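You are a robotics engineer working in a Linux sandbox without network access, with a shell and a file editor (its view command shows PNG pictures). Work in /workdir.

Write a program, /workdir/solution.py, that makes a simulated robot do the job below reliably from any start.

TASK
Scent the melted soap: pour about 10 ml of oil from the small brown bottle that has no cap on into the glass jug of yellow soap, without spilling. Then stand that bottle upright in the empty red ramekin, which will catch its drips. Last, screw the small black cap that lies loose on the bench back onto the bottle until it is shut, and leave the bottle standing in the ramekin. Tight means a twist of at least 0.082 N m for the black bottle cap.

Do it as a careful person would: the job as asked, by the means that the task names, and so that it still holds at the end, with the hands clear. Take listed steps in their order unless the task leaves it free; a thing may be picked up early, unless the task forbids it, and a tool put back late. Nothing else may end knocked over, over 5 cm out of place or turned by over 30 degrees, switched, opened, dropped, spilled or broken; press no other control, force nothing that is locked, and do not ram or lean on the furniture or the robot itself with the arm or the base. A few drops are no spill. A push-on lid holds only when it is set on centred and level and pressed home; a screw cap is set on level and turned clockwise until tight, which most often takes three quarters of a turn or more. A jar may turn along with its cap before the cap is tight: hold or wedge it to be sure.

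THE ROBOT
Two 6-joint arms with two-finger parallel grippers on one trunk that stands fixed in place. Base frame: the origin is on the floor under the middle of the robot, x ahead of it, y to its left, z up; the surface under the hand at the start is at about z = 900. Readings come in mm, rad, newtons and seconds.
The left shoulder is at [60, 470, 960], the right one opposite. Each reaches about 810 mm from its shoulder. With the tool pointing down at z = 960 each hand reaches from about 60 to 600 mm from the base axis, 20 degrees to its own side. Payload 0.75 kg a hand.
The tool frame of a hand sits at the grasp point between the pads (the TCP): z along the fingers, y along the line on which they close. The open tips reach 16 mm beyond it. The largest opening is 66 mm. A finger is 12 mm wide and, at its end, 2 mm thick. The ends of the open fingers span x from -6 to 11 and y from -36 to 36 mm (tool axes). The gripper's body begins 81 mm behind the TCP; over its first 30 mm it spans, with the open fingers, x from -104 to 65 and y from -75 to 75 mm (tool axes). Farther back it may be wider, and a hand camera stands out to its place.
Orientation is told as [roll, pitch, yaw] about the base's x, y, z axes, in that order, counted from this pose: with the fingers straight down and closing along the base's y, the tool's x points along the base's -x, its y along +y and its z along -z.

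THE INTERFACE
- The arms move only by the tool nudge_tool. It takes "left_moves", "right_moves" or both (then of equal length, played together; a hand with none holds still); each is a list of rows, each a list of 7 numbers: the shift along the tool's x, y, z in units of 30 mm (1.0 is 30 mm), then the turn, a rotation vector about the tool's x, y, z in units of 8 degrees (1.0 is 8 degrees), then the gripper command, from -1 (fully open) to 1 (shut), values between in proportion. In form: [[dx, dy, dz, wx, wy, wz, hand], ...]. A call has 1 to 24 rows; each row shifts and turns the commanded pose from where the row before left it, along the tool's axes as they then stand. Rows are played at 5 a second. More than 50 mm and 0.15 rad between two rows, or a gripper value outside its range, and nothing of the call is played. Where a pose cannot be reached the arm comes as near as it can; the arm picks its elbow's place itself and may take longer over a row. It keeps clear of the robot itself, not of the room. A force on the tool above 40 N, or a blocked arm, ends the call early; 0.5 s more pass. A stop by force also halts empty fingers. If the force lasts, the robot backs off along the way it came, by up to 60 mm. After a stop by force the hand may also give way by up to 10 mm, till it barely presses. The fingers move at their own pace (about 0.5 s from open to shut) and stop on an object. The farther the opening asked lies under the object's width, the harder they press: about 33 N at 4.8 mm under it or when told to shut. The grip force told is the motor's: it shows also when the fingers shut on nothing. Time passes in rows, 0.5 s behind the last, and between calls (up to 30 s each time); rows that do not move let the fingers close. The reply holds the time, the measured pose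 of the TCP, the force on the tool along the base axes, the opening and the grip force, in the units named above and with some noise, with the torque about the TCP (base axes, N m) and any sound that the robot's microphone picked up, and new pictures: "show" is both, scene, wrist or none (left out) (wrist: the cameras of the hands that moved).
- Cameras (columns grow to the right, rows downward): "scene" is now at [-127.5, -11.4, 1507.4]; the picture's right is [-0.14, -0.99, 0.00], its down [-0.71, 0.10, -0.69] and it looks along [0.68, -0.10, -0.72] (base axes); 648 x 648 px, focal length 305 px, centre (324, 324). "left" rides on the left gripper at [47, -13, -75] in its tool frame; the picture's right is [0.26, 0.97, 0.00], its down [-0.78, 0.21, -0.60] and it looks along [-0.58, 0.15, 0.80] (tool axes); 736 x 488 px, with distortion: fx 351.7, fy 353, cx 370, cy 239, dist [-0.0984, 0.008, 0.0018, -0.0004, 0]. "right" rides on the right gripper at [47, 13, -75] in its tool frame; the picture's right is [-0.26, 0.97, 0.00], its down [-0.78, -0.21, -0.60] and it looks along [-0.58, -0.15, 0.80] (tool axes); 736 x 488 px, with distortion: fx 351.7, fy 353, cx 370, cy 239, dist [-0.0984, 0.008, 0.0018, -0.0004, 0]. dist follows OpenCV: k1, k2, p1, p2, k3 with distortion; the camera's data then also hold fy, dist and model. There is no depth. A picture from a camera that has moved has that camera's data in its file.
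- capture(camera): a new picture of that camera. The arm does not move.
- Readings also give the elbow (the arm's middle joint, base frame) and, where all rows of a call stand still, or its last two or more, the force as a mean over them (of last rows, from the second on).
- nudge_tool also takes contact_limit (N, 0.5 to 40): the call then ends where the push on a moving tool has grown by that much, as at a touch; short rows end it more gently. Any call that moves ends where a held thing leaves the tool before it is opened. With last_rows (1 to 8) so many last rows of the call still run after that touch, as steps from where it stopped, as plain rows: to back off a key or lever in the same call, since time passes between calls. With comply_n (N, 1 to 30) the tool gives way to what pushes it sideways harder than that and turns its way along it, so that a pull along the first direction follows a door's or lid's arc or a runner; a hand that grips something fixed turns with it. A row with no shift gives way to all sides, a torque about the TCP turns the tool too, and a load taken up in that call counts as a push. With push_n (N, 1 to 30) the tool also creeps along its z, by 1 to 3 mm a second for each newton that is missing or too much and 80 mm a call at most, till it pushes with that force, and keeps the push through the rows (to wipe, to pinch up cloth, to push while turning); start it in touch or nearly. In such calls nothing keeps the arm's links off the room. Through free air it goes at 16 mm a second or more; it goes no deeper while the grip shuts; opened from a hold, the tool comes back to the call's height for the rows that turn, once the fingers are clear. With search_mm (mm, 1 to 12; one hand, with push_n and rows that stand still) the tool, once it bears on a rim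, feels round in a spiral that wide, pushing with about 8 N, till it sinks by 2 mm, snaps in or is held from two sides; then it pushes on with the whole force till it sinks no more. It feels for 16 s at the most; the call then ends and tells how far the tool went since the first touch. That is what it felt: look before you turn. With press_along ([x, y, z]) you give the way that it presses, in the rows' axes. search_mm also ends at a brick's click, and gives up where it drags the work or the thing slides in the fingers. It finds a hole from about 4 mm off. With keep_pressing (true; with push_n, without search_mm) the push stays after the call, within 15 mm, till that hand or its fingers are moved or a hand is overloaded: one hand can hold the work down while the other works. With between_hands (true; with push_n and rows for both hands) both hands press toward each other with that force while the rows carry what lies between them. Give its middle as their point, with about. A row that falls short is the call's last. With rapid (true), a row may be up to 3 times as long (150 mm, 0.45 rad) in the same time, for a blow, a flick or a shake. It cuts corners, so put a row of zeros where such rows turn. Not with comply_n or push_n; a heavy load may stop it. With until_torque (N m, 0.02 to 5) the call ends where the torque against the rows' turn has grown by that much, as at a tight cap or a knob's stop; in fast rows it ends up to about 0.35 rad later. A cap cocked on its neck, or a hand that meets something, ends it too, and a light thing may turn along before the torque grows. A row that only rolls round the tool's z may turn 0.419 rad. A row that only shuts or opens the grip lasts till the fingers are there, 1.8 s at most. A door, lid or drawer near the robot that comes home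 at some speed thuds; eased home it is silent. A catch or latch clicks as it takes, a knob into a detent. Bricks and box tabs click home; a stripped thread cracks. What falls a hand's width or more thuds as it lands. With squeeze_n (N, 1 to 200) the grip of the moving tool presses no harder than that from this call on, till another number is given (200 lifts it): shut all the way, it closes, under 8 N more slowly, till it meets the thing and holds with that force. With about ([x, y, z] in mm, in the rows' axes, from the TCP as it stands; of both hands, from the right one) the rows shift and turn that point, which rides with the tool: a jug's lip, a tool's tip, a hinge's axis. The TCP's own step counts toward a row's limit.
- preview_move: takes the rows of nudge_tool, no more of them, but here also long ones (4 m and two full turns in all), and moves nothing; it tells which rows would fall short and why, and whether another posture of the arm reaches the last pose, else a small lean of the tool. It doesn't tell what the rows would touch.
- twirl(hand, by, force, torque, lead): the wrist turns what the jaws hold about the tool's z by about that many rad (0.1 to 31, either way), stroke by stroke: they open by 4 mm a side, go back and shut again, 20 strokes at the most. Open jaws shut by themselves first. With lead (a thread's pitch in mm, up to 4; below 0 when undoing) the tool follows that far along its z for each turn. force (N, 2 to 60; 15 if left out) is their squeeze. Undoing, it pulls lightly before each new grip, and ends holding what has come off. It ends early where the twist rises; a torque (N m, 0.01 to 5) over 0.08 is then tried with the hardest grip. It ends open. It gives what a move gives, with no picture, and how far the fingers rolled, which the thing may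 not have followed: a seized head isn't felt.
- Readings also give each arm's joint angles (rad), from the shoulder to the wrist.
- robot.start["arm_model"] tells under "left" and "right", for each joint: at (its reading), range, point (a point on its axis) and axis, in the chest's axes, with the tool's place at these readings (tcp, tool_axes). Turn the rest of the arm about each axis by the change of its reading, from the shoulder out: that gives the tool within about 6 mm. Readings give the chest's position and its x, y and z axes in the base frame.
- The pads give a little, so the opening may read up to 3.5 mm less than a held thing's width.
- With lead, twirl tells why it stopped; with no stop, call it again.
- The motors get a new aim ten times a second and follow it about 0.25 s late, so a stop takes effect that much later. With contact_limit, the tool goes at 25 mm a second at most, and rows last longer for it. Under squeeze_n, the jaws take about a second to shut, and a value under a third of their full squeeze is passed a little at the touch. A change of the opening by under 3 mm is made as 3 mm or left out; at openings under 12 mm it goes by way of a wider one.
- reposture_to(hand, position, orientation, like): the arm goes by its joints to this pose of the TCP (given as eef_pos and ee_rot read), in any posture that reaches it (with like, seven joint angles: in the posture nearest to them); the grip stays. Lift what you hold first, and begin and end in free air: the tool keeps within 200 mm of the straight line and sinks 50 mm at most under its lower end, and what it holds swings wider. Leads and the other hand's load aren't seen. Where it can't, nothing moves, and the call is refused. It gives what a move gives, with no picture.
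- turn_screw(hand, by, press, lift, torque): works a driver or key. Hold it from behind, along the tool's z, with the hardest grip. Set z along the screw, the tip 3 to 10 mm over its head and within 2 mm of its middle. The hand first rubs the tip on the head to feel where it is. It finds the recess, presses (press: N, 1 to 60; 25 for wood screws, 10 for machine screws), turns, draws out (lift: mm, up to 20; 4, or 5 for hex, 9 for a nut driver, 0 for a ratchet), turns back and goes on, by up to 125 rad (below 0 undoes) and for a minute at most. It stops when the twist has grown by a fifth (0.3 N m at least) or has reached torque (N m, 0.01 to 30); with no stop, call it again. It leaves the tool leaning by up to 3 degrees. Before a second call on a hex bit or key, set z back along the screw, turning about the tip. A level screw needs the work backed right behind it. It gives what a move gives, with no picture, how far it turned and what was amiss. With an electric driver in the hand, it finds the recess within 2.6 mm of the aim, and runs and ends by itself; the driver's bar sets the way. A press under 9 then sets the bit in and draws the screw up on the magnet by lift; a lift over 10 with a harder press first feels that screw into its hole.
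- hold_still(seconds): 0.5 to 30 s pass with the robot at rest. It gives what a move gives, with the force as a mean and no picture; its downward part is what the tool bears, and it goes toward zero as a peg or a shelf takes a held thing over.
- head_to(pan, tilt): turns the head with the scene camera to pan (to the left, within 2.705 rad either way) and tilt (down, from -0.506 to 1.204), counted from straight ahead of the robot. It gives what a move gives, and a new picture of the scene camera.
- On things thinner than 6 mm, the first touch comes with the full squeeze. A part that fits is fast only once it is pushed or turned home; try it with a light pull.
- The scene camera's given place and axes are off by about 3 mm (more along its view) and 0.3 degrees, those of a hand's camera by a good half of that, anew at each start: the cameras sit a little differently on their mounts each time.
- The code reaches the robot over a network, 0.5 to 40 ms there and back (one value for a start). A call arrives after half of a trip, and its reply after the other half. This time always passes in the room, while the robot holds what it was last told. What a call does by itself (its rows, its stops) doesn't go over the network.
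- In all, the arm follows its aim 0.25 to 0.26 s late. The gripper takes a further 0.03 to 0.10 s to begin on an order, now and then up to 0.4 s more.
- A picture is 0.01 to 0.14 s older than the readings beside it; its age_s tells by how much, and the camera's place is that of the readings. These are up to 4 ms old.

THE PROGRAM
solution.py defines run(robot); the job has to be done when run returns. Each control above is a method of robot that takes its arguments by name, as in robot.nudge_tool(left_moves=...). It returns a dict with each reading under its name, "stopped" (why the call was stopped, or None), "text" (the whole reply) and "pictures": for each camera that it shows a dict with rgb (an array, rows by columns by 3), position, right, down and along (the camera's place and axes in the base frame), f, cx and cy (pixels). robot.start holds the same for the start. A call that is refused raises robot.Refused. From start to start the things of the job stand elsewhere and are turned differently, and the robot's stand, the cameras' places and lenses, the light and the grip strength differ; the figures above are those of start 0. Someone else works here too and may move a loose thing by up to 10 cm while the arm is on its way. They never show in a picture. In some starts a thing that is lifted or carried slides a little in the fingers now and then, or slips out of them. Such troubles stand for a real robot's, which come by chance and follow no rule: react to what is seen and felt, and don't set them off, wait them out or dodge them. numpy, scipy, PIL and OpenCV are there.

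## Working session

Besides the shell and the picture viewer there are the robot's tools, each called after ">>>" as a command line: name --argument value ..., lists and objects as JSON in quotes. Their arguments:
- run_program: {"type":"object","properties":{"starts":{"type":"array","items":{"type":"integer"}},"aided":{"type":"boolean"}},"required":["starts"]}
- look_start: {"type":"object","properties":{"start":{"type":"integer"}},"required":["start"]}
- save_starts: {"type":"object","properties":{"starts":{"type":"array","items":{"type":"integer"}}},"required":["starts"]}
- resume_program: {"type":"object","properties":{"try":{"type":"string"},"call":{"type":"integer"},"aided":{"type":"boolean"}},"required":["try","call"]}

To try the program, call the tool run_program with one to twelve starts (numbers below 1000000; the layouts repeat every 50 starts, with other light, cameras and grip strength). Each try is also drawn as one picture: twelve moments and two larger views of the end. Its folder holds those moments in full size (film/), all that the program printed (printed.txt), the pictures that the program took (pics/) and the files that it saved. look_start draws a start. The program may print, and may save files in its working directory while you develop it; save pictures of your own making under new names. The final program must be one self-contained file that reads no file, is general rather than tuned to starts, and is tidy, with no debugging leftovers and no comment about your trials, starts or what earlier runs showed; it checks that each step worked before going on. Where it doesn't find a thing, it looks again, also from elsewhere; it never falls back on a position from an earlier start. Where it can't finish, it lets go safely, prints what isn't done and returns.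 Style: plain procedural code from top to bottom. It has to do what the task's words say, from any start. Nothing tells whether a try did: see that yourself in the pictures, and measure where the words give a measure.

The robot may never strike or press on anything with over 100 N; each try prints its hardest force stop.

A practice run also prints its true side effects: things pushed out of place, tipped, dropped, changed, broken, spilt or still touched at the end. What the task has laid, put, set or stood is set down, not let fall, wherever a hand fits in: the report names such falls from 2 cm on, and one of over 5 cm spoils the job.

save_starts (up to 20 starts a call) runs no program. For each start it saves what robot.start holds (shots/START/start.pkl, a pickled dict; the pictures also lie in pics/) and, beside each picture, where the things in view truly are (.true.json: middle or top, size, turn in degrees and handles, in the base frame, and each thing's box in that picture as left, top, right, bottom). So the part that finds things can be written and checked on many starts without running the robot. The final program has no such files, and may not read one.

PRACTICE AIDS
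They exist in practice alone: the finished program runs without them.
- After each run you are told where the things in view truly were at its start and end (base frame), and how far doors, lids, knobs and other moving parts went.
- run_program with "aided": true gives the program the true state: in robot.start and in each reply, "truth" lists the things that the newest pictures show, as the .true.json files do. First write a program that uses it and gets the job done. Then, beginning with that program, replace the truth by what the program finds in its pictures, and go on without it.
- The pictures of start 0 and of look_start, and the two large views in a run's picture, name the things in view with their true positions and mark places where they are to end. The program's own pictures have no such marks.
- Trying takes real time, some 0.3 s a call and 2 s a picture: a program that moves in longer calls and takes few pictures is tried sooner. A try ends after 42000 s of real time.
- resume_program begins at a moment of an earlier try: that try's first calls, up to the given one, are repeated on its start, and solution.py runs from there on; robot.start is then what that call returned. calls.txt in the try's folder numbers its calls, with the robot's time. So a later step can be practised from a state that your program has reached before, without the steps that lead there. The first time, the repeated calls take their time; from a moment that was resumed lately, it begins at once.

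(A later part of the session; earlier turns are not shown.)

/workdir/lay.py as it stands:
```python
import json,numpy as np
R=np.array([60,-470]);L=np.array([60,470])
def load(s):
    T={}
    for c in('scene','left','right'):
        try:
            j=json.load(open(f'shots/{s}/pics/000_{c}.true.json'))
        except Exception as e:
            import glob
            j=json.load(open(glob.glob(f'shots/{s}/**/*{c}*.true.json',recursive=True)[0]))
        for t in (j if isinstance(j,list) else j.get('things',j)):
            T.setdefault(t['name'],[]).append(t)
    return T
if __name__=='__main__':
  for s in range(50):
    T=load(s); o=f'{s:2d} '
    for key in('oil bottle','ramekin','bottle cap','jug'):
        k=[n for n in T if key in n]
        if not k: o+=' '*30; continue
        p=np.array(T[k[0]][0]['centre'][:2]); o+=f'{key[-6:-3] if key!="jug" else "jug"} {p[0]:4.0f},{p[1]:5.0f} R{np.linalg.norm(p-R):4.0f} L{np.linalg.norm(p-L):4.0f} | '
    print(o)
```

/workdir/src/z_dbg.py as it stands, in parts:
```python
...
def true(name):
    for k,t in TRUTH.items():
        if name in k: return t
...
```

```bash
cd /workdir && cat runs/019_start0/printed.txt | cut -c1-200 | head -90
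```

```text
   fit#5 BOTTLE sc=0.94 sh=0.95 foot=[423.3 -23.9 893.3] d=[  2.3 -15.8  -6.7] ax=[ 2.8 -1.7]
   fit#7 BOTTLE sc=0.96 sh=0.92 foot=[428.5 -26.1 895.4] d=[ 5.2 -2.3  2.1] ax=[ 3.3 -1.2]
   fit#9 BOTTLE sc=0.97 sh=0.93 foot=[428.9 -25.8 897.1] d=[0.5 0.4 1.7] ax=[ 4.1 -0.5]
   fit#11 BOTTLE sc=0.74 sh=0.95 foot=[427.5 -24.6 897.6] d=[-1.5  1.1  0.4] ax=[ 4.5 -0.7]
   fit#13 BOTTLE sc=0.76 sh=0.90 foot=[426.7 -24.5 897.8] d=[-0.4 -0.1 -0.1] ax=[ 5.2 -0.3]
   fit#20 RAMEKIN sc=0.94 sh=0.81 foot=[391.9 105.6 909.7] d=[-11.7   8.4   9.7] ax=[ 0.5 -0. ]
   fit#23 RAMEKIN sc=0.95 sh=0.74 foot=[398.4 102.  904.2] d=[ 6.5 -3.6 -5.5] ax=[-0.  -1.3]
   fit#25 RAMEKIN sc=0.74 sh=0.70 foot=[394.6 103.2 907.4] d=[-3.8  1.2  3.3] ax=[-0.4 -0.8]
   fit#38 BOTTLE sc=0.71 sh=0.90 foot=[ 329.1 -146.5  980.2] d=[-0.6 -0.2 -0.1] ax=[ 5.4 -0.8]
   fit#39 RAMEKIN sc=0.54 sh=0.48 foot=[365.1 -86.6 897.9] d=[-11.4   2.5   0.3] ax=[ 4.1 -0.4]
   fit#41 RAMEKIN sc=0.64 sh=0.67 foot=[369.9 -86.  896.8] d=[ 4.8  0.5 -1.1] ax=[ 3.9 -0.1]
[369.9 -86.  896.8]
   TRUE oil bottle@49 [360. -67. 947.] y115 t0 z908 ramekin@49 [366. -69. 923.] y-56 t0 z900 bottle cap@49 [ 537. -190.  908.] y-87 t0 z900
   fit#54 CAP sc=0.90 sh=0.93 foot=[ 525.6 -189.5  904.2] d=[-21.   20.1   6.6] ax=[ 4.9 -3.7]
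   fit#56 CAP sc=0.92 sh=0.96 foot=[ 528.5 -191.8  902. ] d=[ 2.8 -2.3 -2.1] ax=[ 4.8 -4.3]
   fit#58 CAP sc=0.91 sh=0.88 foot=[ 530.7 -193.   902. ] d=[ 2.2 -1.2 -0. ] ax=[ 4.9 -5. ]
   fit#63 CAP sc=0.79 sh=0.81 foot=[ 531.5 -193.4  902.8] d=[ 0.9 -0.4  0.8] ax=[ 5.  -5.6]
   fit#66 CAP sc=0.86 sh=0.98 foot=[ 530.8 -192.5  925.4] d=[-0.4  1.5  0.1] ax=[ 4.8 -5.1]
{'foot': array([-1.3,  1.3, 21.9]), 'axis': array([ 0., -0., -1.])} [ 1.7 -6.8] bottle cap@66 [ 537. -189.  930.] y-88 t0 z922
#69 t=93 l m=[ 298.5  470.8 1149.7   15.3    0.1    0.1] e=[-1.5  0.8 -0.3  0.3  0.1] F=[ 3. -2. -4.] Tz=0.08 g=58.2/0.0
#70 t=98 l m=[ 300.    38.1 1066.1   55.1    0.4    0.4] e=[-1.4  0.3  0.7  0.1  0.4] F=[-7. 13. -3.] Tz=0.05 g=58.2/0.1
#71 t=99 l m=[ 319.3   11.8 1007.7   55.5    0.6    0.3] e=[3.  0.1 2.3 0.5 0.6] F=[-3.  7.  3.] Tz=0.06 g=58.2/0.0
   fit#72 BOTTLE_TOP sc=0.99 sh=0.99 foot=[356.8 -71.  910.7] d=[-4.1 -4.6 -4.7] ax=[0.2 0.9]
#73 t=102 l m=[328.1 -17.1 977.6  68.4  -0.3   0.1] e=[ 0.8  0.8  0.9 -0.2  0.4] F=[ 1. -3.  6.] Tz=0.04 g=58.2/0.1
   fit#74 BOTTLE_TOP sc=1.00 sh=0.93 foot=[351.3 -69.2 911. ] d=[-5.5  1.8  0.3] ax=[1.1 1.2]
#75 t=103 l m=[336.8 -45.7 962.1  75.1  -0.9  -0.1] e=[-2.7 -0.2 -2.9 -0.4  0.6] F=[-8. 13.  3.] Tz=0.09 g=58.2/0.0
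   fit#76 BOTTLE_TOP sc=0.96 sh=0.97 foot=[354.2 -69.2 910.5] d=[ 2.9 -0.1 -0.5] ax=[-0.5  3.1]
#77 t=105 l m=[350.5 -59.9 961.2  78.2  -0.4  -0. ] e=[ 0.7 -0.2  2.7  0.3  0.6] F=[-7. 13.  5.] Tz=-0.08 g=58.2/0.0
#78 t=106 l m=[350.8 -60.2 961.1  78.6  -0.5  -0.1] e=[ 1.  -0.5  2.6  0.7  0.5] F=[-0. -1.  5.] Tz=0.07 g=58.2/0.3
#79 t=107 l m=[350.9 -59.9 960.4  78.5  -1.3  -0.1] e=[ 1.1 -0.2  1.9  0.5 -0.3] F=[ 2. -5.  4.] Tz=0.04 g=58.2/0.2
   fit#80 BOTTLE_TOP sc=0.83 sh=0.72 foot=[354.  -67.2 908.1] d=[-0.2  2.  -2.4] ax=[-1.3  2.5]
#81 t=108 l m=[349.1 -60.5 959.8  78.2  -1.4   0.1] e=[-0.7 -0.8  1.3  0.2 -0.4] F=[ 0. -0.  6.] Tz=-0.05 g=30.7/33.0
   fit#82 BOTTLE_TOP sc=0.99 sh=0.97 foot=[350.6 -67.3 908.2] d=[-1.4  0.3  0.7] ax=[-1.6  1.6]
{'foot': array([49.2, -0.8, 17.1]), 'axis': array([-1. , -0. , -0.2])}
   TRUE oil bottle@83 [358. -69. 948.] y118 t1 z908 ramekin@83 [368. -70. 923.] y-54 t0 z900 bottle cap@83 [ 310. -478. 1142.] y-118 t19 z1130
#85 t=116 r m=[ 359.4  -76.1 1071.7   -1.7  112.2    6.2] e=[-3.  -1.2  1.2  0.  -0.1] F=[-16. -20. -13.] Tz=0.01 g=21.1/32.9
#86 t=117 r m=[ 365.2  -85.5 1057.3   -1.5  112.5    6.4] e=[-0.2  0.9  0.7  0.2  0.2] F=[ 8. 11.  1.] Tz=-0.03 g=21.1/32.8
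   fit#87 BOTTLE_FROM_ABOVE sc=0.80 sh=0.87 foot=[338.8 -68.6 915.2] d=[-23.6   6.3   4.7] ax=[ 6.4 -2.8]
#88 t=119 r m=[ 353.7  -74.3 1041.5   -1.8  112.4    6.4] e=[ 2.8  0.   0.6 -0.1  0.1] F=[17. 21.  8.] Tz=0.02 g=21.1/33.1
   fit#89 BOTTLE_FROM_ABOVE sc=0.66 sh=0.74 foot=[340.7 -69.5 911.9] d=[ 1.9 -0.9 -3.3] ax=[ 6.5 -2.5]
#90 t=120 r m=[ 350.7  -73.9 1020.1   -1.8  112.4    6.5] e=[-0.5 -0.1 -1.7 -0.1  0.1] F=[17. 20.  7.] Tz=-0.01 g=21.1/33.2
True
   TRUE oil bottle@91 [358. -69. 948.] y118 t1 z908 ramekin@91 [368. -70. 923.] y-54 t0 z900 bottle cap@91 [ 355.  -68. 1002.] y-178 t2 z993
KEPT at 91
   fit#92 CAP_FROM_BELOW sc=0.74 sh=0.75 foot=[348.8 -66.5 995.1] d=[ 0.3 -1.3 -1.6] ax=[-1.5  1.7]
      hover [ 0.3 -1.3  8.4] oil bottle@92 [358. -69. 948.] y118 t1 z908 bottle cap@92 [ 355.  -68. 1002.] y-178 t2 z993
   trim [-0.3  1.3 -0. ] -> None #96 t=124 r m=[ 350.5  -73.4 1020.1   -1.6  112.1    6.3] e=[ 0.   0.   0.   0.  -0.2] F=[ 5.  7. -3.] Tz=-0.07 g=21.1/32.6
   fit#97 CAP_FROM_BELOW sc=0.80 sh=0.73 foot=[348.7 -65.7 995.2] d=[ 0.1 -0.5  0.2] ax=[-1.5  1.7]
      hover [ 0.1 -0.5  8.5] oil bottle@97 [358. -69. 948.] y118 t1 z908 bottle cap@97 [ 355.  -68. 1002.] y-177 t2 z994
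   sink 5 -> 5.800000000000068 #98 t=125 r m=[ 350.3  -73.4 1014.3   -2.7  112.1    6.3] e=[ 0.   0.   0.   0.  -0.3] F=[-5. -6.  0.] Tz=0.0 g=21.1/33.4
   sink 5 -> 1.099999999999909 #99 t=126 r m=[ 350.7  -72.6 1013.2   -2.6  112.1    6.3] e=[ 0.   0.   0.   0.  -0.2] F=[-7. -9.  2.] Tz=-0.02 g=21.1/33.0
      sunk 1.6080166016188286
   TRUE oil bottle@100 [358. -69. 948.] y118 t1 z908 ramekin@100 [368. -70. 923.] y-54 t0 z900 bottle cap@100 [355. -67. 995.] y-177 t2 z986
   fit#101 CAP_FROM_BELOW sc=0.88 sh=0.96 foot=[349.  -65.9 988.4] d=[ 0.5 -0.7  1.7] ax=[-1.5  1.7]
      rim [ 0.5 -0.7  1.7] [-1.1  1.5  0. ]
   trim [ 1.1 -1.5  0. ] -> None #105 t=130 r m=[ 351.8  -73.4 1013.2   -2.7  112.2    6.6] e=[ 0.   0.   0.   0.  -0.1] F=[-4. -1.  1.] Tz=0.01 g=21.1/33.1
   sink 5 -> 0.0 #106 t=131 r m=[ 351.9  -74.8 1013.2   -3.   112.2    6.4] e=[ 0.   0.   0.   0.  -0.1] F=[-4. -3.  3.] Tz=-0.03 g=21.1/32.9
      sunk 0.0
   TRUE oil bottle@107 [358. -69. 948.] y118 t1 z908 ramekin@107 [368. -70. 923.] y-54 t0 z900 bottle cap@107 [356. -70. 995.] y-177 t3 z987
   fit#108 CAP_FROM_BELOW sc=0.81 sh=0.96 foot=[349.1 -66.9 986.8] d=[ 0.5 -1.7  0.1] ax=[-1.4  1.8]
      rim [ 0.5 -1.7  0.1] [ 0.4 -1.6  0. ]
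   trim [-0.4  1.6  0. ] -> None #112 t=135 r m=[ 353.3  -73.6 1006.3   -3.4  112.2    5.8] e=[ 0.   0.   0.   0.  -0.1] F=[6. 3. 7.] Tz=-0.03 g=21.1/32.8
   sink 5 -> 2.3999999999999773 #113 t=136 r m=[ 353.3  -73.2 1003.9   -3.3  112.2    5.8] e=[ 0.   0.   0.   0.  -0.1] F=[10. 10. 16.] Tz=-0.01 g=21.1/33.2
   sink 5 -> 0.0 #114 t=136 r m=[ 353.3  -73.2 1003.9   -3.3  112.2    5.8] e=[ 0.   0.   0.   0.  -0.1] F=[11.  9. 17.] Tz=-0.02 g=21.1/33.0
      sunk -9.300000000000068
   TRUE oil bottle@115 [358. -69. 948.] y118 t2 z908 ramekin@115 [368. -69. 923.] y-54 t0 z900 bottle cap@115 [357. -68. 986.] y-178 t2 z978
True
KEPT at 115
   roll_to 137.18611428679534 -> 0.3905699293307521 #116 t=138 r m=[ 354.   -73.3 1004.    -3.3  136.8    5.8] e=[ 0.7 -0.1  0.1  0.1 -0.4] F=[-3. -7.  1.] Tz=0.04 g=21.1/33.4
   roll_to 160 -> 0.451006518013088 #117 t=139 r m=[ 355.1  -73.1 1003.6   -3.3  159.5    5.7] e=[ 1.8  0.1 -0.3  0.  -0.5] F=[-10. -16.  -2.] Tz=-0.01 g=21.1/32.9
   TRUE oil bottle@118 [358. -69. 948.] y118 t2 z908 ramekin@118 [368. -70. 923.] y-54 t0 z900 bottle cap@118 [357. -68. 986.] y134 t3 z977
   sink 0 -> -0.10000000000002274 #120 t=140 r m=[ 355.1  -73.2 1003.7   -3.2  159.7    5.7] e=[ 0.   0.   0.   0.  -0.3] F=[18. 17. 10.] Tz=0.0 g=21.1/32.9
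#121 t=142 r m=[ 351.3  -72.5 1003.8   -3.8  159.6    6.2] e=[-3.8  0.7  0.1 -0.6 -0.4] F=[3. 3. 2.] Tz=0.02 g=31.4/0.2
   roll_to -15 -> -0.3084241433913615 #122 t=147 r m=[ 351.   -72.4 1004.2   -3.7  -14.7    6.3] e=[-4.1  0.8  0.5 -0.5  0.3] F=[-6. -8. -5.] Tz=-0.05 g=31.2/0.4
#123 t=148 r m=[ 353.8  -74.3 1004.3   -3.8  -14.9    5.9] e=[-1.3 -1.1  0.6 -0.6  0.1] F=[ 3. -1. -0.] Tz=-0.02 g=21.3/33.3
   sink 3 -> 0.0 #124 t=149 r m=[ 353.8  -74.2 1004.3   -3.6  -15.     5.8] e=[0. 0. 0. 0. 0.] F=[ 0. -2.  6.] Tz=0.02 g=21.3/33.0
   roll_to 10.048236615781692 -> 6.29723909811335 #125 t=150 r m=[ 356.2  -75.1 1004.7   -3.4    3.8    6. ] e=[ 2.4 -0.9  0.4  0.2 -6.3] F=[ 7. -5. 10.] Tz=1.5 g=21.3/33.7
   TRUE oil bottle@126 [358. -69. 949.] y118 t0 z909 ramekin@126 [368. -70. 923.] y-54 t0 z900 bottle cap@126 [358. -69. 986.] y124 t1 z978
KEPT at 127
```

```bash
cd /workdir && python t2.py && ls shots/0 shots/0/pics 2>/dev/null | head -20; python - <<'E'
import cv2,numpy as np,glob
from lay import load
ims=[]
for s in (0,3,5,8,11,12,18,27,33,38,43,47):
    f=glob.glob(f'shots/{s}/**/*scene*.png',recursive=True)[0]; im=cv2.imread(f)
    import json
    j=json.load(open(f.replace('.png','.true.json'))); j=j if isinstance(j,list) else j.get('things',j)
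    t=[t for t in j if 'jug' in t['name']][0]; b=t['box']; cx,cy=int((b[0]+b[2])/2),int((b[1]+b[3])/2)
    ims.append(cv2.resize(im[cy-60:cy+50,cx-55:cx+55],None,fx=2.6,fy=2.6,interpolation=cv2.INTER_CUBIC))
cv2.imwrite('m.png',np.vstack([np.hstack(ims[k:k+4]) for k in (0,4,8)]))
E
```

```text
72 [0.013, 0.015, 0.015, 0.013, 0.011]
74 [0.01, 0.01, 0.018, 0.019, 0.018]
76 [0.013, 0.008, 0.01, 0.015, 0.011]
78 [0.015, 0.011, 0.012, 0.019, 0.012]
80 [0.247, 0.202, 0.012, 0.012, 0.202]
82 [0.096, 0.261, 0.261, 0.263, 0.261]
84 [0.07, 0.09, 0.09, 0.089, 0.089]
86 [0.727, 0.725, 0.724, 0.192, 0.292]
92 [0.445, 0.433, 0.335, 0.3, 0.386]
shots/0:
pics
start.pkl

shots/0/pics:
000_left.json
000_left.png
000_left.true.json
000_right.json
000_right.png
000_right.true.json
000_scene.json
000_scene.png
000_scene.true.json
```

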